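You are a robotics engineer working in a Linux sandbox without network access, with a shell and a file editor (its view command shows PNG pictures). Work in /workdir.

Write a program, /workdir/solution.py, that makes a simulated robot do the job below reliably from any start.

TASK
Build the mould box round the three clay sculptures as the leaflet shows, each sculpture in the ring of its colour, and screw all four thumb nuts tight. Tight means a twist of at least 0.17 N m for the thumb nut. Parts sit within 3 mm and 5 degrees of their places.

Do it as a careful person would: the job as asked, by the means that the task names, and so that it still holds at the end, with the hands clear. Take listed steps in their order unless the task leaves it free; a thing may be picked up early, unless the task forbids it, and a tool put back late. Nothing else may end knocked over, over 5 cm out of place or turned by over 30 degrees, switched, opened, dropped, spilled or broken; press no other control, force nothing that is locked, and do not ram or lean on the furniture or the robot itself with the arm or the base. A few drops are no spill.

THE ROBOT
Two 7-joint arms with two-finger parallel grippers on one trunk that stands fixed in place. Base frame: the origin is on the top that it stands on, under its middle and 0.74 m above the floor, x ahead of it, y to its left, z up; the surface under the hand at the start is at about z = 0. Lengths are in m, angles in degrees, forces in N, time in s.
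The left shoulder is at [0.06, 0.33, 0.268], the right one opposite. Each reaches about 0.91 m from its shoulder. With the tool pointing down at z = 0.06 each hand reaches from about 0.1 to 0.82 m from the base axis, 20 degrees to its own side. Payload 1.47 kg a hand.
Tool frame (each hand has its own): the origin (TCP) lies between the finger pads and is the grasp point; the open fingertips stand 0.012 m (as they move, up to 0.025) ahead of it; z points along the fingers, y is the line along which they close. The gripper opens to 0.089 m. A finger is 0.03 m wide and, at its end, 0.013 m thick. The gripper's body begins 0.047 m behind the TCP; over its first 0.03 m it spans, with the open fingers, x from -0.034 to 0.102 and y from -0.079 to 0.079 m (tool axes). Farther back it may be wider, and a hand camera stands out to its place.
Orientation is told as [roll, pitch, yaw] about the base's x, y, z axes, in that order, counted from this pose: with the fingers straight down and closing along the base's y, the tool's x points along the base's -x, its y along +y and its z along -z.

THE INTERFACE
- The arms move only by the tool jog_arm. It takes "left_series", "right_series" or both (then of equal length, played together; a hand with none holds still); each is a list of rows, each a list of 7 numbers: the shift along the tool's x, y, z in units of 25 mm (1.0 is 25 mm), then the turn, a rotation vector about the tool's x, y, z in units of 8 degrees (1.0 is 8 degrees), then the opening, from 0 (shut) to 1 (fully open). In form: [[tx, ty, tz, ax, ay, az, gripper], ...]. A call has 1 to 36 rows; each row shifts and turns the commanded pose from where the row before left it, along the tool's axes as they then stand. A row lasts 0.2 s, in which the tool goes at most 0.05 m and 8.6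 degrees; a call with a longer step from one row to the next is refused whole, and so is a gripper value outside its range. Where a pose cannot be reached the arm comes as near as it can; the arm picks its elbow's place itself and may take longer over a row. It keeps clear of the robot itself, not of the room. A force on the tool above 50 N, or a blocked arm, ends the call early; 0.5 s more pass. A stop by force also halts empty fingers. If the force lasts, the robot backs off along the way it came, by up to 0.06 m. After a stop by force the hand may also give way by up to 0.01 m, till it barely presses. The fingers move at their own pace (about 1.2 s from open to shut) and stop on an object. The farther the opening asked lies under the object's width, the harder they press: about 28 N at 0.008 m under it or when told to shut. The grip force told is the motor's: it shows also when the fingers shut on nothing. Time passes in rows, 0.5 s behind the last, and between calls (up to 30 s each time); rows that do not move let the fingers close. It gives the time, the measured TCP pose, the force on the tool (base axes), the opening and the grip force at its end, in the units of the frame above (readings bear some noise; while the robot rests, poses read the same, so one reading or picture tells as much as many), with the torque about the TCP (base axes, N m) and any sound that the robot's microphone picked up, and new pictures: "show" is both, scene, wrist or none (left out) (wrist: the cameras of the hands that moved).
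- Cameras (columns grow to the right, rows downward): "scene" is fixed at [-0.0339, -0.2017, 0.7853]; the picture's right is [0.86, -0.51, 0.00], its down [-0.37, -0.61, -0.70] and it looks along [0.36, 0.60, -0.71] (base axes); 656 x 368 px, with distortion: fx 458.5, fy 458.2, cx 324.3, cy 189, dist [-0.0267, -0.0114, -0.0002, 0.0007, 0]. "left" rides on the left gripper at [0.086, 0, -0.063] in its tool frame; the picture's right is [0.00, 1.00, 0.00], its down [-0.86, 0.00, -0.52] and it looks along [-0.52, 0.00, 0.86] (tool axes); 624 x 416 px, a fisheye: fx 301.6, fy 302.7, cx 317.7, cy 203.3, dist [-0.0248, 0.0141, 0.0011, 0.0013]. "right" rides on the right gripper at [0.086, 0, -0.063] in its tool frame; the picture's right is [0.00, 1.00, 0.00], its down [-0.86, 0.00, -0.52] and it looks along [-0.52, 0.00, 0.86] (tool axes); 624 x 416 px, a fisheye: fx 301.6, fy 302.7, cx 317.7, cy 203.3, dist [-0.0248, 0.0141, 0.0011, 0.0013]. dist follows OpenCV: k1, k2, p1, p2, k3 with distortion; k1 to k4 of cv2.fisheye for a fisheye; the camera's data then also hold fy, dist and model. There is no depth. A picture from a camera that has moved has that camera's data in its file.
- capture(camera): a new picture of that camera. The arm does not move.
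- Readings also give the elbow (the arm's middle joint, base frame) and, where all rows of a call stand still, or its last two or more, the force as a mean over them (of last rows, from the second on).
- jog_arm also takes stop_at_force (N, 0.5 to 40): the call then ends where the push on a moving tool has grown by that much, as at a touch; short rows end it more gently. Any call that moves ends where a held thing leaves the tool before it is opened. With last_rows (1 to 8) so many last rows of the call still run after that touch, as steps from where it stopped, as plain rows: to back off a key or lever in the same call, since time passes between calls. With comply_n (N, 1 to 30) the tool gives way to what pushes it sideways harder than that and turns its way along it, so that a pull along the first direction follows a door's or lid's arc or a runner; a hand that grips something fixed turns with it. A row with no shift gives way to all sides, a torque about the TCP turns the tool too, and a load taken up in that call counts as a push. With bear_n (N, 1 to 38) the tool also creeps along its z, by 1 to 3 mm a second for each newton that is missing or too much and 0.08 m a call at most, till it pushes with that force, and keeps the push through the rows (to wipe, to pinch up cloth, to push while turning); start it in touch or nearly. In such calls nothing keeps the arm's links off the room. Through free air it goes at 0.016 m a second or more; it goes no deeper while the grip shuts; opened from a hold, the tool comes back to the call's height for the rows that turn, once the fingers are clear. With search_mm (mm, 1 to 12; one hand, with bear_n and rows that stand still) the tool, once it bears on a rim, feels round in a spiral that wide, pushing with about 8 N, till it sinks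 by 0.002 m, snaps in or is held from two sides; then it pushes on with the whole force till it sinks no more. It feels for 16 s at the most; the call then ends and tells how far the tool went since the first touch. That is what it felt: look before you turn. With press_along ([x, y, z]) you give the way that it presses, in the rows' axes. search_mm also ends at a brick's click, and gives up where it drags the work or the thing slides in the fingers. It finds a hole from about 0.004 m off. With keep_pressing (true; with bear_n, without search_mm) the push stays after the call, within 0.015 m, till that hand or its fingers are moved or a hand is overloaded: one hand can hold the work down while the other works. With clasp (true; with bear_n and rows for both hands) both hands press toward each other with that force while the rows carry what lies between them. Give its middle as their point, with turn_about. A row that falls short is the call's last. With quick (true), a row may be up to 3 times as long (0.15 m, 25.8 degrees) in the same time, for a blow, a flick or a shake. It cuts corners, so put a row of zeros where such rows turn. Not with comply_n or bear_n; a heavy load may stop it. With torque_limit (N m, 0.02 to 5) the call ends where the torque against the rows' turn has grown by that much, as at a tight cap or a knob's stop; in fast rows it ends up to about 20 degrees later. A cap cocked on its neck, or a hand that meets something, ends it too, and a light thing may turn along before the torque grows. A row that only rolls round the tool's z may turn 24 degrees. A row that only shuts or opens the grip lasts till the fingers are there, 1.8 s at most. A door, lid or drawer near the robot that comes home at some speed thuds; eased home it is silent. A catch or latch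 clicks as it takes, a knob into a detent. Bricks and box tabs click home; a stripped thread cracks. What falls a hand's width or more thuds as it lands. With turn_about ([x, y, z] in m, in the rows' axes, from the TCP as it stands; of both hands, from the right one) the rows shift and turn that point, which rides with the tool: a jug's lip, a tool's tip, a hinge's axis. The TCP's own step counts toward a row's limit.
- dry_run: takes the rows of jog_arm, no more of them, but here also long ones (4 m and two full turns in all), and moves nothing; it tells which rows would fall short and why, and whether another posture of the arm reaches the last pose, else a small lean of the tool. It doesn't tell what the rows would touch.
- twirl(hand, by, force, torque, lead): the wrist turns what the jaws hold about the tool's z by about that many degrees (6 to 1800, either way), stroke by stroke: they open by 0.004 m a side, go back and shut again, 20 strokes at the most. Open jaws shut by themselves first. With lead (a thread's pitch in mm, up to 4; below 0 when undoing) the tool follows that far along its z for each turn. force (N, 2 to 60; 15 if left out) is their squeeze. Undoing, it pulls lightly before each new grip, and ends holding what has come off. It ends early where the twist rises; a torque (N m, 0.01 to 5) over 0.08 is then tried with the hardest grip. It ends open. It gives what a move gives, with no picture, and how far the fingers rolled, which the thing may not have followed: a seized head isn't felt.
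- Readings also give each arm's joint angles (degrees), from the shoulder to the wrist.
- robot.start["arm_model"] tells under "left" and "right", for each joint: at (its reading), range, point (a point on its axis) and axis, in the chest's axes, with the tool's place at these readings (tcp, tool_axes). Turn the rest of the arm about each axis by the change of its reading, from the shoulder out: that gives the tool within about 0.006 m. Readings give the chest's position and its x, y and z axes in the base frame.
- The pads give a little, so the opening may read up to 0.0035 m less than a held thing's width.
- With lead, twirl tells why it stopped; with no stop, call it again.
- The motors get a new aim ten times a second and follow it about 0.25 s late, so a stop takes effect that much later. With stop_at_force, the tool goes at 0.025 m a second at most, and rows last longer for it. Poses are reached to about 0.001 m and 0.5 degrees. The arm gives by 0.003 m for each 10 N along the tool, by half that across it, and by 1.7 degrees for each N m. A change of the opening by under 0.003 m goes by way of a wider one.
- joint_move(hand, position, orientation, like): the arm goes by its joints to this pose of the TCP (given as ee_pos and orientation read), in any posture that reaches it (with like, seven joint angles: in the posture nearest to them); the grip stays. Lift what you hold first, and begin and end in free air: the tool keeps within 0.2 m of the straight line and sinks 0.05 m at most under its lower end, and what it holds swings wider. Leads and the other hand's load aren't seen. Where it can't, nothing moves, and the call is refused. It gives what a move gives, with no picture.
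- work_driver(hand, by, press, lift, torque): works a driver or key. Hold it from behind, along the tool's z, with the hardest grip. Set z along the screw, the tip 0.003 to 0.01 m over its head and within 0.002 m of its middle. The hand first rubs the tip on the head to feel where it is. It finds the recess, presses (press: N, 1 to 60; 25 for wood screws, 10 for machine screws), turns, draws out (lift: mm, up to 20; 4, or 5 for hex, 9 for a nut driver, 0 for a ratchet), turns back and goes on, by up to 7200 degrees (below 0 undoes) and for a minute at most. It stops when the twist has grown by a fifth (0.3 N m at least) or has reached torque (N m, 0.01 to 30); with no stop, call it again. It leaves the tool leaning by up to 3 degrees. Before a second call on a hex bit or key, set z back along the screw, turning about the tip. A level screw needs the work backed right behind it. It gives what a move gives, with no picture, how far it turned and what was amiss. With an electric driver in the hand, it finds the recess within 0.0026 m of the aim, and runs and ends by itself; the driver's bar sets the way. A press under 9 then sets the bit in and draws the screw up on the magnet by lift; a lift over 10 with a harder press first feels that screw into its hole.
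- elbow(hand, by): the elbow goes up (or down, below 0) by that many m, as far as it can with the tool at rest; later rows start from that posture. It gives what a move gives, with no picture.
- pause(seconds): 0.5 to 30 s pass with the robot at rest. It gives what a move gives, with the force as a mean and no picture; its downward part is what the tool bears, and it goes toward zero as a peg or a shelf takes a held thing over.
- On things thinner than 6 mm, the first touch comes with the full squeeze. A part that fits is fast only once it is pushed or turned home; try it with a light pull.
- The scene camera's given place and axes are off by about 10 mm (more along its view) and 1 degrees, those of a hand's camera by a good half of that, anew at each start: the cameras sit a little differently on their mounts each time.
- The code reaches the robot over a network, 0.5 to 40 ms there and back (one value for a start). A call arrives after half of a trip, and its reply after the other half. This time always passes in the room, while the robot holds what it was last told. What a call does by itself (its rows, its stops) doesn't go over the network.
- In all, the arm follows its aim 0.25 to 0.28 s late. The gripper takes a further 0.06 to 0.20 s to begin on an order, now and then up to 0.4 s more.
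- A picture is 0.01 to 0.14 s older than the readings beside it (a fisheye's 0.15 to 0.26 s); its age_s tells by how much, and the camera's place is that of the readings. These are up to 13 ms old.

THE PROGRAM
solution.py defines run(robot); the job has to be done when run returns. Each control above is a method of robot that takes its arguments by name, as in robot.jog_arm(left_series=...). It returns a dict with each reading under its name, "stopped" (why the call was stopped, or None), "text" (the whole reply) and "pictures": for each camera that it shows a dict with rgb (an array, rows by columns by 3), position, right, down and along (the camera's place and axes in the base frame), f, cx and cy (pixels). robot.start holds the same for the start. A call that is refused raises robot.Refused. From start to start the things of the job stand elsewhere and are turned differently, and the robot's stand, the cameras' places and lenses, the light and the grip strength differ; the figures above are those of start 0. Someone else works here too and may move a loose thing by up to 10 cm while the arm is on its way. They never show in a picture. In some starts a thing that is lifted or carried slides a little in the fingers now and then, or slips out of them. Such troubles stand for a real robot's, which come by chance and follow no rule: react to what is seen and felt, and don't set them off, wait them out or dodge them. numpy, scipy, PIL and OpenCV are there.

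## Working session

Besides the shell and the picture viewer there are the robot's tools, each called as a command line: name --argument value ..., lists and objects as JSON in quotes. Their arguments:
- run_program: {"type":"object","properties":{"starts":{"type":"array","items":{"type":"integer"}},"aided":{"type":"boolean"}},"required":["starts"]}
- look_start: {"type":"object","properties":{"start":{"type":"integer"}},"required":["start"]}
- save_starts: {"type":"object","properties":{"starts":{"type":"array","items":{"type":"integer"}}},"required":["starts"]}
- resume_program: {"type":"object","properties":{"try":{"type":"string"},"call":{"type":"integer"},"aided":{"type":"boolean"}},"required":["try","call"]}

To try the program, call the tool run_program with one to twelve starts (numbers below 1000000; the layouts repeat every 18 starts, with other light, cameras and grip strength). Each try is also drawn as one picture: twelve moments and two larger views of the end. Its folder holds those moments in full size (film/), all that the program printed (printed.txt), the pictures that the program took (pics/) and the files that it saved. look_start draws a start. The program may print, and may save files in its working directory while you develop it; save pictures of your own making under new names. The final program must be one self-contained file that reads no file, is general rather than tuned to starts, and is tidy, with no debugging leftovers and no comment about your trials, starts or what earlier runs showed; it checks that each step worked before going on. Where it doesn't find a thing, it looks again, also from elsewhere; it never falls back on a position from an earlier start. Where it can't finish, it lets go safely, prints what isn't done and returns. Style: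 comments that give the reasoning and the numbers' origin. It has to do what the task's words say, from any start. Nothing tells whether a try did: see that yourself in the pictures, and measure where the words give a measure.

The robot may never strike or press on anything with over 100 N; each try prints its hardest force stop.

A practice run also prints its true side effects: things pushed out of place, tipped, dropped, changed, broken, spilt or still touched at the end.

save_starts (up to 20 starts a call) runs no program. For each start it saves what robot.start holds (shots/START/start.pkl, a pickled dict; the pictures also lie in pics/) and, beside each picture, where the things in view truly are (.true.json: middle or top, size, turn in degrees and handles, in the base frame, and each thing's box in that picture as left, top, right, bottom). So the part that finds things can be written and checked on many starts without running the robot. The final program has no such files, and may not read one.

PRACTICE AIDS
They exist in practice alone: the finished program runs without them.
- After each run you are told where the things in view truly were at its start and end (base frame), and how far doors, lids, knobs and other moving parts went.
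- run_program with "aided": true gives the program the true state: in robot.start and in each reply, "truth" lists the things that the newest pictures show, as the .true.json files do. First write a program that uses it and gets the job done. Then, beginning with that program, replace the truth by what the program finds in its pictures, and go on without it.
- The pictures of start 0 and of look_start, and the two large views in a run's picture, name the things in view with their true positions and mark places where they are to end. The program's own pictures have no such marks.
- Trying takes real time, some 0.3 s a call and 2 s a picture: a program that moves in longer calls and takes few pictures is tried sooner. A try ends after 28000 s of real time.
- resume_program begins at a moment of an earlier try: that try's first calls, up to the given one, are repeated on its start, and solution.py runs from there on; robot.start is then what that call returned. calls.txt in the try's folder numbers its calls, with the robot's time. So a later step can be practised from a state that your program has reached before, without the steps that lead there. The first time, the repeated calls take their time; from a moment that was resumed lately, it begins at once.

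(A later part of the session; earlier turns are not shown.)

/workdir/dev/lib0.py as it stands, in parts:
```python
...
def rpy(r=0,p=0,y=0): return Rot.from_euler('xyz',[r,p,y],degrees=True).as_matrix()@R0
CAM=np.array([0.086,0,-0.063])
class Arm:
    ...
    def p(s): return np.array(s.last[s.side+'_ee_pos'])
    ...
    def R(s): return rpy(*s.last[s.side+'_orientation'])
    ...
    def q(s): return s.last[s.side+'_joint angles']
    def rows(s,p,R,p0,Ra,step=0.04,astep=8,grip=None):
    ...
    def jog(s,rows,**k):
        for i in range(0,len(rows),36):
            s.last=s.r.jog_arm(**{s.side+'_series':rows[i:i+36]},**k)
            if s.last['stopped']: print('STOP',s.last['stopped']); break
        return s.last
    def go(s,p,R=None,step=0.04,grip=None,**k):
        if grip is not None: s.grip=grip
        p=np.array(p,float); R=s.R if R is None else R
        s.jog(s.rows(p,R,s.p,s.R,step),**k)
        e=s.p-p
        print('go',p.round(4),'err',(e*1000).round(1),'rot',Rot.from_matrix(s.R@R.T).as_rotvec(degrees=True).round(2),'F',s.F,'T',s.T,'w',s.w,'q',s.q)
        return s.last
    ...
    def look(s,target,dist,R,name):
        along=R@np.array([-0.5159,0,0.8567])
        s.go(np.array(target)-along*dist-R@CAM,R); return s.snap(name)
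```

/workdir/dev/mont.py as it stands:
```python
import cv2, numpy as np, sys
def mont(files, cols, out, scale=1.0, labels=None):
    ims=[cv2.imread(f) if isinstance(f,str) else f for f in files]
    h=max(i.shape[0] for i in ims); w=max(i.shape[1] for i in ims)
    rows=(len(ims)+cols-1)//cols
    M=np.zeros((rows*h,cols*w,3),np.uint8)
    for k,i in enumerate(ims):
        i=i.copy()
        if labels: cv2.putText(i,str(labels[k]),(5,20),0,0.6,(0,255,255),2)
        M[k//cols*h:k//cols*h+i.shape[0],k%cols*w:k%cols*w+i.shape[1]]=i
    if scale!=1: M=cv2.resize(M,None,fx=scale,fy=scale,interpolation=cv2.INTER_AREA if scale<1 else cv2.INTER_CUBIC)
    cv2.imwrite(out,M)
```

run_program --starts '[0]' --aided true

```text
start 0: the program ran to its end; ended at 9 s after 9 calls; force stops 0; side effects: none; picture: runs/002_start0/film.png
truly, at the start (base frame, m): mould box base middle [0.265, 0.44, 0.057], turned -92.0 degrees; clay cottage middle [0.208, 0.282, 0.028], turned -103.0 degrees; clay pumpkin middle [0.102, 0.194, 0.017], turned -81.0 degrees; clay acorn middle [0.168, 0.142, 0.019], turned -71.0 degrees; corner post middle [0.447, 0.272, 0.048], turned -99.0 degrees; corner post middle [0.439, 0.221, 0.048], turned -99.0 degrees; corner post middle [0.431, 0.169, 0.048], turned -99.0 degrees; corner post middle [0.422, 0.118, 0.048], turned -99.0 degrees; short wall middle [0.113, 0.708, 0.045], turned -119.0 degrees; short wall middle [0.15, 0.688, 0.045], turned -119.0 degrees; long wall middle [0.187, 0.668, 0.045], turned -119.0 degrees; long wall middle [0.223, 0.648, 0.045], turned -119.0 degrees; clamp frame middle [0.428, 0.682, 0.018], turned -106.0 degrees; pouring funnel middle [0.312, 0.25, 0.039], turned -99.0 degrees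; depth pin middle [0.299, 0.171, 0.031], turned -99.0 degrees; thumb nut middle [0.386, 0.288, 0.015], turned -99.0 degrees
truly, at the end (base frame, m): mould box base middle [0.265, 0.44, 0.057], turned -92.0 degrees; clay cottage middle [0.208, 0.282, 0.028], turned -103.0 degrees; clay pumpkin middle [0.102, 0.194, 0.017], turned -81.0 degrees; clay acorn middle [0.168, 0.142, 0.019], turned -71.0 degrees; corner post middle [0.447, 0.272, 0.048], turned -99.0 degrees; corner post middle [0.439, 0.221, 0.048], turned -99.0 degrees; corner post middle [0.431, 0.169, 0.048], turned -99.0 degrees; corner post middle [0.422, 0.118, 0.048], turned -99.0 degrees; short wall middle [0.113, 0.708, 0.045], turned -119.0 degrees; short wall middle [0.15, 0.688, 0.045], turned -119.0 degrees; long wall middle [0.187, 0.668, 0.045], turned -119.0 degrees; long wall middle [0.223, 0.648, 0.045], turned -119.0 degrees; clamp frame middle [0.428, 0.682, 0.018], turned -106.0 degrees; pouring funnel middle [0.312, 0.25, 0.039], turned -99.0 degrees; depth pin middle [0.299, 0.171, 0.031], turned -99.0 degrees; thumb nut middle [0.386, 0.288, 0.015], turned -99.0 degrees
': [0.0, 0.057]}, {'name': 'clay pumpkin', 'centre': [0.102, 0.194, 0.017], 'size': [0.034, 0.032, 0.033], 'yaw': -81.0, 'tilt': 0, 'foot_top_z': [0.0, 0.033]}, {'name': 'clay acorn', 'centre': [0.168, 0.142, 0.019], 'size': [0.028, 0.027, 0.037], 'yaw': -71.0, 'tilt': 0, 'foot_top_z': [0.0, 0.037]}, {'name': 'corner post', 'centre': [0.447, 0.272, 0.048], 'size': [0.022, 0.022, 0.08], 'yaw': -99.0, 'tilt': 0, 'foot_top_z': [0.008, 0.088]}, {'name': 'corner post', 'centre': [0.439, 0.221, 0.048], 'size': [0.022, 0.022, 0.08], 'yaw': -99.0, 'tilt': 0, 'foot_top_z': [0.008, 0.088]}, {'name': 'corner post', 'centre':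 [0.431, 0.169, 0.048], 'size': [0.022, 0.022, 0.08], 'yaw': -99.0, 'tilt': 0, 'foot_top_z': [0.008, 0.088]}, {'name': 'corner post', 'centre': [0.422, 0.118, 0.048], 'size': [0.022, 0.022, 0.08], 'yaw': -99.0, 'tilt': 0, 'foot_top_z': [0.008, 0.088]}, {'name': 'short wall', 'centre': [0.113, 0.708, 0.045], 'size': [0.091, 0.005, 0.08], 'yaw': -119.0, 'tilt': 0, 'foot_top_z': [0.005, 0.085]}, {'name': 'short wall', 'centre': [0.15, 0.688, 0.045], 'size': [0.091, 0.005, 0.08], 'yaw': -119.0, 'tilt': 0, 'foot_top_z': [0.005, 0.085]}, {'name': 'long wall', 'centre': [0.187, 0.668, 0.045], 'size': [0.143, 0.005, 0.08], 'yaw': -119.0, 'tilt': 0, 'foot_top_z': [0.005, 0.085]}, {'name': 'long wall', 'centre': [0.223, 0.648, 0.045], 'size': [0.143, 0.005, 0.08], 'yaw': -119.0, 'tilt': 0, 'foot_top_z': [0.005, 0.085]}, {'name': 'clamp frame', 'centre': [0.428, 0.682, 0.018], 'size': [0.18, 0.128, 0.008], 'yaw': -106.0, 'tilt': 0, 'foot_top_z': [0.014, 0.022]}, {'name': 'pouring funnel', 'centre': [0.312, 0.25, 0.039], 'size': [0.04, 0.04, 0.054], 'yaw': -99.0, 'tilt': 0, 'foot_top_z': [0.012, 0.066]}, {'name': 'depth pin', 'centre': [0.299, 0.171, 0.031], 'size': [0.016, 0.016, 0.038], 'yaw': -99.0, 'tilt': 0, 'foot_top_z': [0.012, 0.05]}, {'name': 'thumb nut', 'centre': [0.386, 0.288, 0.015], 'size': [0.025, 0.024, 0.014], 'yaw': -99.0, 'tilt': 0, 'foot_top_z': [0.008, 0.022]}]
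go [0.45 0.32 0.25] err [-0.4  0.7  3.6] rot [-0.26  0.2  -0.15] F [ 1.1 -0.4 -0.3] T [0.01 0.01 0.  ] w 0.0889 q [-27.9, -41.4, 29.3, 155.1, 33.9, 35.9, 156.7]
go [0.47 0.4  0.25] err [ 1.6  0.8 -1.6] rot [-0.  -0.1 -0.1] F [-0.3 -0.1  0.5] T [-0.03  0.02 -0.02] w 0.0889 q [-32.4, -31.1, 21.1, 151.3, 32.3, 31.8, 144.7]
go [0.47 0.22 0.25] err [-2.3 -1.6 -0.3] rot [ 0.09 -0.1   0.15] F [ 0.2  0.5 -0.3] T [ 0.01  0.   -0.01] w 0.0889 q [-33.9, -42.9, 50.6, 148.7, 41.4, 36.5, 168.0]
```

```bash
cd /workdir; ls -R runs/002_start0 | head -50; cat runs/002_start0/calls.txt; cut -c1-300 runs/002_start0/printed.txt; cd dev; python3 -c "
from mont import *
d='../runs/002_start0/'
mont([cv2.imread(d+n+'.png')[::-1,::-1] for n in ['top','leaf0','leaf1','leaf2']],2,'../v/a.png',scale=1.5)"
```

```text
runs/002_start0:
calls.txt
film
film.png
leaf0.pkl
leaf0.png
leaf1.pkl
leaf1.png
leaf2.pkl
leaf2.png
pics
printed.txt
solution.py
top.pkl
top.png

runs/002_start0/film:
00_0s.png
01_0s.png
02_0s.png
03_5s.png
04_5s.png
05_5s.png
06_5s.png
07_5s.png
08_5s.png
09_9s.png
10_9s.png
11_9s.png

runs/002_start0/pics:
000_left.json
000_left.png
000_right.json
000_right.png
000_scene.json
000_scene.png
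003_left.json
003_left.png
006_left.json
006_left.png
008_left.json
008_left.png
010_left.json
010_left.png
1 2.6 s jog_arm
2 4.0 s jog_arm
3 4.0 s capture
4 5.3 s jog_arm
5 5.3 s capture
6 6.5 s jog_arm
7 6.5 s capture
8 8.9 s jog_arm
9 8.9 s capture
[{'name': 'mould box base', 'centre': [0.265, 0.44, 0.057], 'size': [0.206, 0.154, 0.114], 'yaw': -92.0, 'tilt': 0, 'foot_top_z': [0.0, 0.114]}, {'name': 'clay cottage', 'centre': [0.208, 0.282, 0.028], 'size': [0.053, 0.053, 0.056], 'yaw': -103.0, 'tilt': 0, 'foot_top_z': [0.0, 0.057]}, {'name': 'c
go [ 0.35 -0.25  0.38] err [ 2.5 -1.9 -0.3] rot [0.1 0.  0. ] F [ 0.1 -0.6  1.1] T [ 0.01 -0.02 -0.01] w 0.089 q [29.5, -33.4, -9.8, 121.6, -5.3, 91.4, -158.8]
go [0.35 0.35 0.35] err [ 0.4 -0.1 -1.4] rot [ 0.2  0.1 -0. ] F [ 0.  -0.1  0. ] T [0.01 0.01 0.04] w 0.0889 q [-35.5, -39.8, 21.0, 128.7, 13.1, 89.3, 160.7]
taken
dict_keys(['stopped', 'text', 'taken', 'truth', 'pictures'])
[{'name': 'mould box base', 'centre': [0.265, 0.44, 0.057], 'size': [0.206, 0.154, 0.114], 'yaw': -92.0, 'tilt': 0, 'foot_top_z': [0.0, 0.114]}, {'name': 'clay cottage', 'centre': [0.208, 0.282, 0.028], 'size': [0.053, 0.053, 0.056], 'yaw': -103.0, 'tilt': 0, 'foot_top_z': [0.0, 0.057]}, {'name': 'c
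go [0.45 0.32 0.25] err [-0.4  0.7  3.6] rot [-0.26  0.2  -0.15] F [ 1.1 -0.4 -0.3] T [0.01 0.01 0.  ] w 0.0889 q [-27.9, -41.4, 29.3, 155.1, 33.9, 35.9, 156.7]
go [0.47 0.4  0.25] err [ 1.6  0.8 -1.6] rot [-0.  -0.1 -0.1] F [-0.3 -0.1  0.5] T [-0.03  0.02 -0.02] w 0.0889 q [-32.4, -31.1, 21.1, 151.3, 32.3, 31.8, 144.7]
go [0.47 0.22 0.25] err [-2.3 -1.6 -0.3] rot [ 0.09 -0.1   0.15] F [ 0.2  0.5 -0.3] T [ 0.01  0.   -0.01] w 0.0889 q [-33.9, -42.9, 50.6, 148.7, 41.4, 36.5, 168.0]
```

View /workdir/v/a.png

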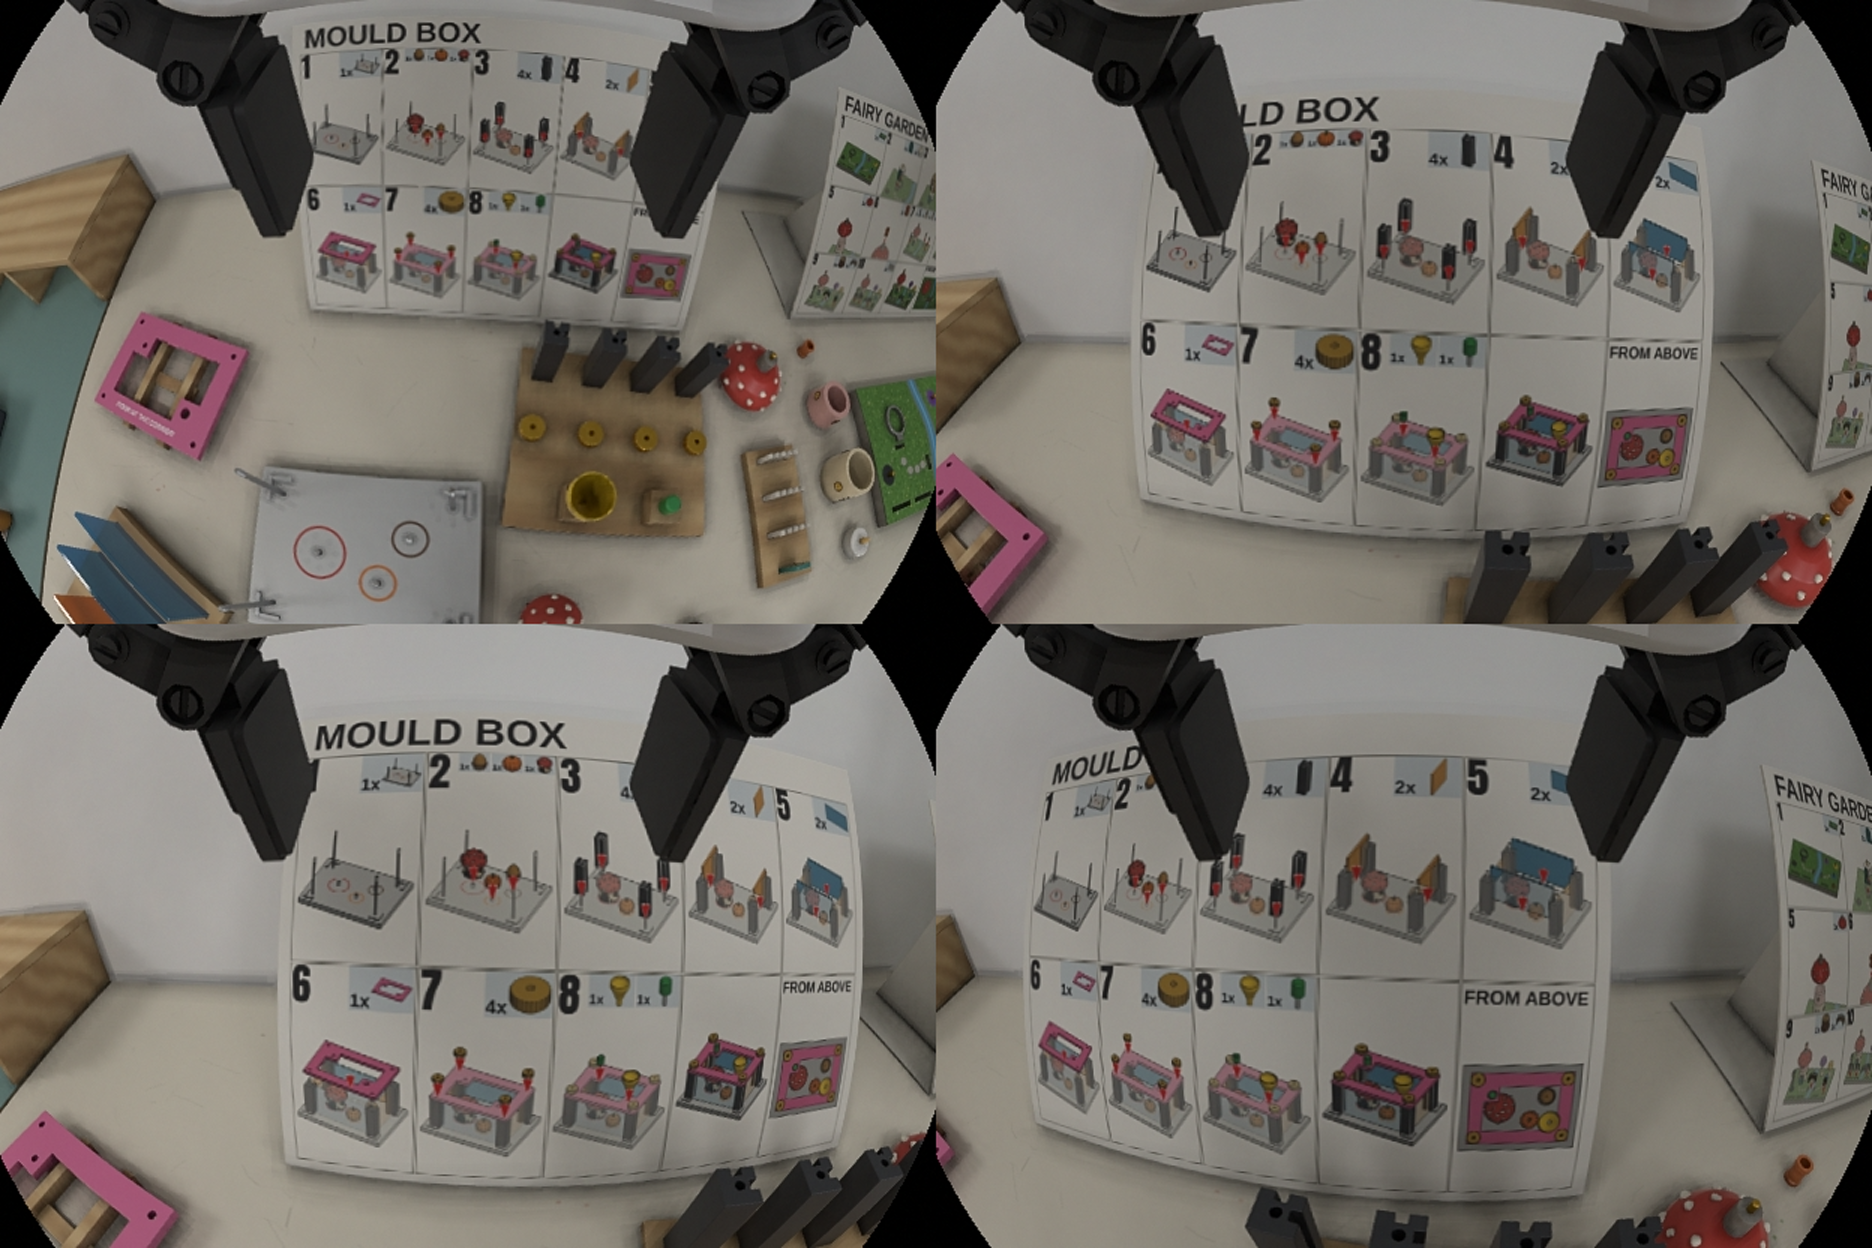

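```bash
cd /workdir; cat > dev/geo.py <<'E'
import numpy as np, cv2, pickle, json
class Cam:
    def __init__(s,pic):
        s.pic=pic; s.rgb=pic.get('rgb'); s.p=np.array(pic['position'],float)
        M=np.array([pic['right'],pic['down'],pic['along']],float).T
        u,_,vt=np.linalg.svd(M); s.R=u@vt
        s.f=np.array([pic['f'],pic['fy']]); s.c=np.array([pic['cx'],pic['cy']]); s.d=np.array(pic['dist']); s.fish=pic['model']=='fisheye'
    def proj(s,P):
        Q=(np.asarray(P,float)-s.p)@s.R
        r=np.hypot(Q[...,0],Q[...,1])+1e-12
        if s.fish:
            t=np.arctan2(r,Q[...,2]); t2=t*t
            td=t*(1+t2*(s.d[0]+t2*(s.d[1]+t2*(s.d[2]+t2*s.d[3]))))
            return Q[...,:2]*(td/r)[...,None]*s.f+s.c
        x=Q[...,:2]/Q[...,2:]; r2=(x**2).sum(-1,keepdims=True)
        return x*(1+s.d[0]*r2+s.d[1]*r2*r2)*s.f+s.c
    def ray(s,uv):
        x=(np.asarray(uv,float)-s.c)/s.f; td=np.linalg.norm(x,axis=-1)+1e-12; t=td.copy()
        if s.fish:
            for _ in range(8):
                t2=t*t; t=td/(1+t2*(s.d[0]+t2*(s.d[1]+t2*(s.d[2]+t2*s.d[3]))))
            v=np.concatenate([x*(np.sin(t)/td)[...,None],np.cos(t)[...,None]],-1)
        else:
            for _ in range(8):
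                t=td/(1+s.d[0]*t*t+s.d[1]*t**4)
            v=np.concatenate([x*(t/td)[...,None],np.ones_like(t)[...,None]],-1); v/=np.linalg.norm(v,axis=-1,keepdims=True)
        return v@s.R.T
    def onz(s,uv,z):
        d=s.ray(uv); return s.p+d*((z-s.p[2])/d[...,2])[...,None]
    def plane(s,o,u,v,w,h,res):
        U,V=np.meshgrid((np.arange(int(w/res))-(int(w/res)-1)/2)*res,(np.arange(int(h/res))-(int(h/res)-1)/2)*res)
        P=np.array(o)+U[...,None]*np.array(u)+V[...,None]*np.array(v)
        m=s.proj(P).astype(np.float32)
        return cv2.remap(s.rgb,m[...,0],m[...,1],cv2.INTER_CUBIC)
def load(f):
    d=pickle.load(open(f,'rb')); c=Cam(d['pic']); c.d_=d; return c
def tri(obs):
    A=np.zeros((3,3)); b=np.zeros(3)
    for c,uv in obs:
        d=c.ray(np.array(uv,float)); M=np.eye(3)-np.outer(d,d); A+=M; b+=M@c.p
    P=np.linalg.solve(A,b); return P,[ (c.proj(P)-uv).round(1) for c,uv in obs]
E
cd dev; python3 -c "
from geo import *
d='../runs/002_start0/'
c=[load(d+n+'.pkl') for n in ['top','leaf0','leaf1','leaf2']]
def px(k,x,y):
    x=(x-936*(k%2))/1.5; y=(y-624*(k//2))/1.5
    return c[k],np.array([623-x,415-y])
print(tri([px(0,310,310),px(1,1141,500),px(2,287,1162),px(3,1038,1130)]))
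print(tri([px(0,686,328),px(1,1688,523),px(2,845,1157),px(3,1585,1195)]))
print(tri([px(2,430,760),px(0,386,50),px(1,1255,135)]))
"
```

```text
(array([ 0.52475186,  0.51691439, -0.00089861]), [array([-0.2,  1.1]), array([ 1.3, -3.8]), array([-0.7, -2.4]), array([-0.5,  4.1])])
(array([0.49152048, 0.09669677, 0.00507491]), [array([ 2. , -1.5]), array([-3.1, -3.3]), array([0.9, 6.4]), array([-0.1, -0.8])])
(array([0.65191723, 0.41611748, 0.23433054]), [array([-1.5,  3.2]), array([0.8, 0.2]), array([ 0.2, -3.3])])
```

```bash
cd /workdir; python3 - <<'E'
s=open('dev/lib0.py').read()
s=s.replace("s.jog(s.rows(p,R,s.p,s.R,step),**k)","s.jog(s.rows(p,R,s.p,s.R,step)+[[0,0,0,0,0,0,s.grip]]*3,**k)")
open('dev/lib0.py','w').write(s)
E
cat > dev/e1.py <<'E'
def run(robot):
    a=Arm(robot,'left'); b=Arm(robot,'right')
    b.go([0.35,-0.25,0.38],rpy())
    a.go([0.35,0.35,0.35],rpy())
    A=np.array([0.525,0.517,0.0]); B=np.array([0.4915,0.097,0.0]); u=(B-A); L=np.linalg.norm(u); u/=L
    v=np.array([0.652,0.416,0.234])-A; v-=u*(v@u); H=np.linalg.norm(v); v/=H
    for row,h in [(0,0.70),(1,0.25)]:
        for col in range(5):
            a.look(A+u*L*(col+.5)/5+v*H*h,0.155 if row==0 or col<2 else 0.17,rpy(0,-30,-4.5),f'leaf{row}{col}')
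        a.go([0.45,0.32,0.28],rpy(0,-30,0))
        if row==0: a.go([0.45,0.45,0.2],rpy(0,-30,0))
    a.go([0.35,0.35,0.30],rpy())
    D=rpy(0,25,0)
    for n,t,d,R in [('post0',[0.447,0.272,0.088],0.15,rpy(0,10,0)),('post2',[0.431,0.169,0.088],0.15,rpy(0,10,0)),
        ('nut',[0.38,0.25,0.02],0.21,rpy(0,10,0)),('fun',[0.31,0.21,0.04],0.19,rpy(0,0,0)),('fun2',[0.31,0.21,0.04],0.19,rpy(0,0,90)),
        ('base',[0.265,0.44,0.01],0.26,rpy(0,10,0)),('base2',[0.265,0.44,0.01],0.26,rpy(0,0,90)),
        ('frame',[0.428,0.682,0.02],0.2,rpy(0,20,0)),('frame2',[0.428,0.682,0.02],0.17,rpy(0,-20,74)),
        ('walls',[0.17,0.68,0.05],0.22,rpy(0,0,61)),('walls2',[0.17,0.68,0.05],0.22,rpy(0,0,-29))]:
        a.go([a.p[0],a.p[1],0.22])
        along=R@np.array([-0.5159,0,0.8567]); q=np.array(t)-along*d-R@CAM
        a.go([q[0],q[1],0.22],R)
        a.look(t,d,R,n)
E
cat dev/lib0.py dev/e1.py > solution.py
```

```text
(no output)
```

run_program --starts '[0]' --aided true

```text
start 0: the program ran to its end; ended at 92 s after 70 calls; force stops 0; side effects: none; picture: runs/003_start0/film.png
truly, at the start (base frame, m): mould box base middle [0.265, 0.44, 0.057], turned -92.0 degrees; clay cottage middle [0.208, 0.282, 0.028], turned -103.0 degrees; clay pumpkin middle [0.102, 0.194, 0.017], turned -81.0 degrees; clay acorn middle [0.168, 0.142, 0.019], turned -71.0 degrees; corner post middle [0.447, 0.272, 0.048], turned -99.0 degrees; corner post middle [0.439, 0.221, 0.048], turned -99.0 degrees; corner post middle [0.431, 0.169, 0.048], turned -99.0 degrees; corner post middle [0.422, 0.118, 0.048], turned -99.0 degrees; short wall middle [0.113, 0.708, 0.045], turned -119.0 degrees; short wall middle [0.15, 0.688, 0.045], turned -119.0 degrees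; long wall middle [0.187, 0.668, 0.045], turned -119.0 degrees; long wall middle [0.223, 0.648, 0.045], turned -119.0 degrees; clamp frame middle [0.428, 0.682, 0.018], turned -106.0 degrees; pouring funnel middle [0.312, 0.25, 0.039], turned -99.0 degrees; depth pin middle [0.299, 0.171, 0.031], turned -99.0 degrees; thumb nut middle [0.386, 0.288, 0.015], turned -99.0 degrees
truly, at the end (base frame, m): mould box base middle [0.265, 0.44, 0.057], turned -92.0 degrees; clay cottage middle [0.208, 0.282, 0.028], turned -103.0 degrees; clay pumpkin middle [0.102, 0.194, 0.017], turned -81.0 degrees; clay acorn middle [0.168, 0.142, 0.019], turned -71.0 degrees; corner post middle [0.447, 0.272, 0.048], turned -99.0 degrees; corner post middle [0.439, 0.221, 0.048], turned -99.0 degrees; corner post middle [0.431, 0.169, 0.048], turned -99.0 degrees; corner post middle [0.422, 0.118, 0.048], turned -99.0 degrees; short wall middle [0.113, 0.708, 0.045], turned -119.0 degrees; short wall middle [0.15, 0.688, 0.045], turned -119.0 degrees; long wall middle [0.187, 0.668, 0.045], turned -119.0 degrees; long wall middle [0.223, 0.648, 0.045], turned -119.0 degrees; clamp frame middle [0.428, 0.682, 0.018], turned -106.0 degrees; pouring funnel middle [0.312, 0.25, 0.039], turned -99.0 degrees; depth pin middle [0.299, 0.171, 0.031], turned -99.0 degrees; thumb nut middle [0.386, 0.288, 0.015], turned -99.0 degrees
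.246  0.4426 0.22  ] err [ 0.4  0.9 -1.6] rot [0. 0. 0.] F [0.6 0.8 0.2] T [-0.03  0.04  0.01] w 0.0889 q [-63.9, -51.9, 30.0, 153.2, 16.0, 82.5, 130.7]
go [0.265  0.3919 0.22  ] err [ 0.6 -1.  -2.1] rot [-0.2  0.2 -2. ] F [-0.4 -0.9  0.7] T [ 0.02 -0.03  0.01] w 0.0889 q [-116.6, -110.4, 39.3, 150.9, 51.7, 131.3, 175.4]
go [0.265  0.3919 0.1697] err [ 0.   0.4 26.8] rot [-0.2  0.2 -1.2] F [0.3 0.3 0. ] T [0.01 0.02 0.  ] w 0.0889 q [-117.3, -115.9, 41.5, 153.7, 55.1, 133.8, 175.3]
go [0.265  0.3923 0.22  ] err [  0.6  -0.6 -10.6] rot [-0.  -0.1  0. ] F [ 0.3 -0.3 -0.1] T [ 0.    0.01 -0.04] w 0.0889 q [-118.0, -113.3, 39.7, 151.9, 53.2, 133.1, 175.0]
go [0.4489 0.682  0.22  ] err [-3.1  2.7  2.4] rot [-0.28 -0.    0.2 ] F [-0.9  0.2  0.9] T [-0.02 -0.02  0.03] w 0.0889 q [-168.2, -74.5, 77.6, 80.5, 56.1, 109.9, 102.0]
go [0.4489 0.682  0.1277] err [ 0.3  0.8 -0.5] rot [ 0.  -0.2  0.2] F [-0.7 -0.1  0.4] T [0.01 0.   0.01] w 0.0889 q [-164.6, -82.4, 83.0, 89.0, 63.0, 101.9, 102.5]
go [0.4492 0.6828 0.22  ] err [-0.3 -3.2 -2.1] rot [0. 0. 0.] F [ 0.8 -0.1 -0.2] T [0.02 0.   0.  ] w 0.0889 q [-166.9, -74.5, 78.1, 81.6, 56.0, 108.9, 102.7]
go [0.4198 0.6533 0.22  ] err [0.6 2.1 2.5] rot [-0.04  0.21 -0.23] F [ 0.  -0.5 -0.8] T [-0.02  0.   -0.03] w 0.0889 q [-143.2, -91.5, 64.0, 124.6, 81.3, 92.8, 164.6]
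go [0.4198 0.6533 0.0971] err [ 0.1  1.1 -1.4] rot [ 0.05  0.18 -0.33] F [ 0.   0.3 -0.4] T [ 0.   -0.02  0.  ] w 0.0889 q [-136.6, -96.4, 82.3, 132.1, 94.5, 80.7, 165.5]
go [0.4199 0.6544 0.22  ] err [-1.3  1.5 -0.6] rot [ 0.07 -0.12  0.47] F [-0.3  0.2 -0.1] T [ 0.   -0.01  0.03] w 0.0889 q [-141.5, -88.8, 65.8, 125.3, 79.6, 89.3, 165.3]
go [0.1567 0.6559 0.22  ] err [ 1.3 -1.   0.7] rot [-0.18 -0.13 -0.3 ] F [-0.5 -0.9 -0.2] T [0.02 0.01 0.01] w 0.0889 q [-158.2, -70.5, 58.8, 136.8, 54.1, 95.4, 118.5]
go [0.1567 0.6559 0.1755] err [-0.6 -1.4  1.6] rot [ 0.45 -0.02  0.2 ] F [ 1.1 -0.7  0.1] T [ 0.04 -0.03  0.03] w 0.0889 q [-157.0, -72.7, 64.3, 142.0, 59.6, 90.8, 117.9]
go [0.1561 0.6545 0.22  ] err [1.4 0.6 0.5] rot [0. 0. 0.] F [ 0.   0.4 -1.1] T [ 0.01  0.   -0.01] w 0.0889 q [-158.1, -71.2, 58.7, 137.2, 54.5, 95.2, 118.8]
go [0.1459 0.6933 0.22  ] err [-0.6  1.5 -2.1] rot [-0.5  -0.07 -0.  ] F [-0.1 -0.8  0.3] T [0.02 0.03 0.01] w 0.0889 q [-154.5, -47.3, 63.0, 133.0, 41.9, 77.8, 38.4]
go [0.1459 0.6933 0.1755] err [-0.2 -0.3  0.7] rot [ 0.23  0.21 -0.  ] F [-0.1  0.2  0. ] T [ 0.    0.06 -0.03] w 0.0889 q [-154.7, -47.7, 68.0, 138.0, 46.2, 71.3, 37.1]
```

```bash
cd /workdir; cat runs/003_start0/printed.txt | head -32; cd dev; python3 -c "
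from mont import *
from geo import *
d='../runs/003_start0/'
A=np.array([0.525,0.517,0.0]); B=np.array([0.4915,0.097,0.0]); u=(B-A); L=np.linalg.norm(u); u/=L
v=np.array([0.652,0.416,0.234])-A; v-=u*(v@u); H=np.linalg.norm(v); v/=H
ims=[]
for row,h in [(0,0.74),(1,0.27)]:
  for col in range(5):
    c=load(d+f'leaf{row}{col}.pkl'); ims.append(c.plane(A+u*L*(col+.5)/5+v*H*h,u,-v,0.09,0.14,0.00023)[...,::-1])
mont(ims,5,'../v/a.png')
mont([cv2.imread(d+n+'.png')[::-1,::-1] for n in ['post0','post2','nut','fun','fun2','base']],2,'../v/b.png',scale=1.5)
mont([cv2.imread(d+n+'.png')[::-1,::-1] for n in ['base2','frame','frame2','walls','walls2']],2,'../v/c.png',scale=1.5)"
```

```text
go [ 0.35 -0.25  0.38] err [ 1.9 -1.3  0.4] rot [0. 0. 0.] F [ 0.2 -0.4 -0.1] T [-0.04  0.02  0.02] w 0.089 q [29.5, -33.5, -9.6, 121.6, -5.3, 91.5, -158.7]
go [0.35 0.35 0.35] err [ 0.2 -0.2 -1.9] rot [0. 0. 0.] F [-0.1  0.2  0.9] T [-0.03 -0.01  0.01] w 0.0889 q [-35.5, -39.9, 20.9, 128.8, 13.2, 89.2, 160.6]
go [0.586  0.4698 0.2273] err [-1.  -1.6  0.1] rot [0. 0. 0.] F [ 1.  -0.3 -0.5] T [ 0.01 -0.03 -0.03] w 0.0889 q [-36.6, -1.4, 20.2, 129.3, 25.4, 25.8, 138.8]
go [0.5793 0.3858 0.2273] err [1.8 2.  0.4] rot [-0.  -0.   0.1] F [-0.6  0.3 -0.5] T [-0.03  0.    0.  ] w 0.0889 q [-32.3, -5.9, 25.4, 134.5, 21.2, 22.5, 151.5]
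go [0.5726 0.3018 0.2273] err [-0.5  0.9  1.1] rot [0. 0. 0.] F [1.1 0.3 0.4] T [ 0.01 -0.01  0.02] w 0.0889 q [-29.9, -9.3, 33.3, 137.7, 14.9, 20.6, 167.3]
go [0.5659 0.2178 0.2273] err [0.1 1.1 2.1] rot [-0.  -0.   0.1] F [-0.3  0.4 -0.4] T [ 0.    0.   -0.02] w 0.0889 q [-49.0, -14.4, 62.3, 136.0, 19.1, 21.9, 175.6]
go [0.5592 0.1338 0.2273] err [-2.3 -0.7 -0.5] rot [ 0.09 -0.01 -0.25] F [-0.2  0.5 -0.3] T [-0.02  0.   -0.05] w 0.0889 q [-61.6, -26.3, 83.1, 130.6, 34.2, 27.1, 175.6]
go [0.45 0.32 0.28] err [-0.4  2.7 -1.2] rot [-0.17  0.   -0.3 ] F [0.  0.3 0. ] T [-0.01 -0.01  0.01] w 0.0889 q [-40.3, -48.2, 36.5, 151.0, 43.5, 46.1, 148.7]
go [0.45 0.45 0.2 ] err [-0.6 -3.8 -2.6] rot [-0.17 -0.    0.2 ] F [ 0.6 -0.2  0.5] T [-0.03 -0.01  0.  ] w 0.0889 q [-44.3, -28.0, 27.3, 155.7, 48.5, 28.1, 124.4]
go [0.5256 0.4747 0.122 ] err [-0.1 -0.8  1.5] rot [ 0.26 -0.02  0.15] F [-0.6  0.4 -0.8] T [ 0.04 -0.03  0.  ] w 0.0889 q [-42.8, 2.5, 28.0, 142.7, 51.8, 10.4, 111.3]
go [0.5189 0.3907 0.122 ] err [1.4 0.4 1.3] rot [ 0.09 -0.01  0.05] F [ 0.4 -0.2  0.1] T [ 0.   -0.04  0.02] w 0.0889 q [-35.5, -1.5, 33.5, 148.4, 52.0, 4.9, 122.8]
go [0.4991 0.3077 0.1292] err [ 1.4 -1.3  0.1] rot [ 0.09  0.09 -0.05] F [-0.4  0.7  0.3] T [ 0.   -0.03 -0.01] w 0.0889 q [-32.6, -8.0, 43.7, 154.5, 44.2, 2.2, 144.0]
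go [0.4924 0.2237 0.1292] err [-0.6  1.  -3.2] rot [ 0.09  0.09 -0.05] F [-0.2 -0.4 -0.1] T [ 0.02 -0.01  0.01] w 0.0889 q [-48.2, -12.3, 71.6, 154.4, 37.9, 1.7, 163.8]
go [0.4857 0.1397 0.1292] err [-1.4  1.5  1.2] rot [-0.09  0.01 -0.05] F [-0.2  0.5  0.1] T [-0.01  0.   -0.01] w 0.0889 q [-56.2, -28.3, 91.7, 146.5, 57.9, 12.5, 162.7]
go [0.45 0.32 0.28] err [-2.   2.9  1.5] rot [-0.35 -0.2   0.1 ] F [-0.2  0.   0.7] T [-0.01  0.   -0.01] w 0.0889 q [-39.8, -48.5, 35.9, 151.1, 43.1, 46.4, 149.3]
go [0.35 0.35 0.3 ] err [ 1.2 -0.8  1. ] rot [ 0.3 -0.1  0. ] F [ 0.1 -0.6 -0.5] T [-0.02  0.04  0.  ] w 0.0889 q [-46.5, -45.0, 30.1, 136.6, 20.6, 84.5, 153.8]
go [0.3512 0.3492 0.22  ] err [-0.3 -1.8 -1.1] rot [0. 0. 0.] F [ 0.7  0.9 -0.1] T [-0.03  0.04  0.01] w 0.0889 q [-45.8, -44.8, 35.7, 148.9, 25.5, 71.6, 152.8]
go [0.4669 0.272  0.22  ] err [-0.1  0.7  1.9] rot [-0.2   0.3   0.04] F [ 0.7  0.  -0.3] T [0.01 0.   0.03] w 0.0889 q [-74.7, -13.8, 76.9, 119.0, 14.2, 75.2, 175.6]
go [0.4669 0.272  0.151 ] err [ 1.4  1.  -0.9] rot [-0.  -0.2 -0.4] F [0.5 0.5 0.1] T [-0.03 -0.02 -0.03] w 0.0889 q [-91.1, -19.7, 94.0, 125.7, 22.0, 65.0, 169.6]
go [0.4683 0.273  0.22  ] err [ 1.7 -1.2 -1. ] rot [0. 0. 0.] F [ 1.  -0.1 -0.3] T [0.01 0.   0.01] w 0.0889 q [-84.2, -29.0, 80.5, 118.1, 27.7, 79.5, 163.9]
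go [0.4509 0.169  0.22  ] err [-0.9 -1.5 -0.7] rot [-0.1  -0.1   0.22] F [ 0.1 -0.1  0.9] T [-0.02  0.02  0.02] w 0.0889 q [-78.0, -44.1, 79.4, 115.0, 42.1, 88.9, 167.6]
go [0.4509 0.169  0.151 ] err [ 0.4  1.1 -0.8] rot [0.1  0.2  0.18] F [-0.1 -0.5 -0.3] T [-0.01  0.   -0.01] w 0.0889 q [-81.2, -46.4, 87.7, 120.8, 47.1, 80.7, 165.0]
go [0.4513 0.1701 0.22  ] err [-2.7 -0.1  2.8] rot [0. 0. 0.] F [-0.6 -0.3  0.6] T [-0.01 -0.02  0.01] w 0.0889 q [-77.9, -43.6, 79.1, 114.8, 41.3, 89.3, 167.7]
go [0.3783 0.25   0.22  ] err [1.6 0.6 0.8] rot [-0.1   0.   -0.08] F [-0.3  0.6 -0.9] T [ 0.   -0.01  0.  ] w 0.0889 q [-64.1, -47.6, 60.8, 132.6, 37.2, 88.1, 157.1]
go [0.3783 0.25   0.139 ] err [-1.6  0.  -2. ] rot [ 0.  -0.  -0.1] F [ 0.5 -0.3  0.4] T [ 0.04  0.01 -0.01] w 0.0889 q [-66.5, -47.0, 72.2, 141.2, 44.7, 75.9, 155.2]
go [0.3767 0.25   0.22  ] err [-0.3  1.  -0.9] rot [-0.1   0.    0.02] F [-0.9  0.4  0.2] T [0.   0.01 0.  ] w 0.0889 q [-63.8, -48.5, 60.5, 133.4, 37.6, 88.3, 156.6]
go [0.298 0.21  0.22 ] err [ 0.6 -1.4 -1.4] rot [0.2 0.  0. ] F [0.2 0.3 0. ] T [-0.03  0.02  0.01] w 0.0889 q [-40.7, -70.0, 48.2, 149.3, 44.3, 91.5, 161.7]
go [0.298  0.21   0.1398] err [0.8 0.7 0.3] rot [0.2 0.  0. ] F [-0.6 -0.2 -0.8] T [ 0.    0.03 -0.01] w 0.0889 q [-38.9, -70.4, 60.3, 158.2, 55.5, 81.9, 160.1]
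go [0.2988 0.2107 0.22  ] err [-1.3  0.5  1.2] rot [0. 0. 0.] F [-0.1 -1.  -1.2] T [ 0.01  0.   -0.01] w 0.0889 q [-41.1, -70.5, 47.6, 149.2, 44.0, 92.2, 161.1]
go [0.31  0.198 0.22 ] err [-8.3  8.9  0.4] rot [ -0.11   0.21 -69.8 ] F [ 0.7 -0.1 -0.2] T [-0.02 -0.01  0.03] w 0.0889 q [-49.8, -78.3, 50.2, 147.3, 49.6, 99.9, 175.3]
go [0.31   0.198  0.1398] err [-8.4  9.  80.5] rot [ -0.11   0.21 -69.9 ] F [-0.4  0.  -0.7] T [ 0.04 -0.02  0.  ] w 0.0889 q [-49.8, -78.3, 50.2, 147.3, 49.6, 99.8, 175.2]
go [0.3016 0.207  0.22  ] err [0.4 1.  0.3] rot [0. 0. 0.] F [-0.5  0.7  0.3] T [ 0.    0.03 -0.01] w 0.0889 q [-49.9, -78.2, 50.2, 147.3, 49.6, 99.7, 175.1]
```

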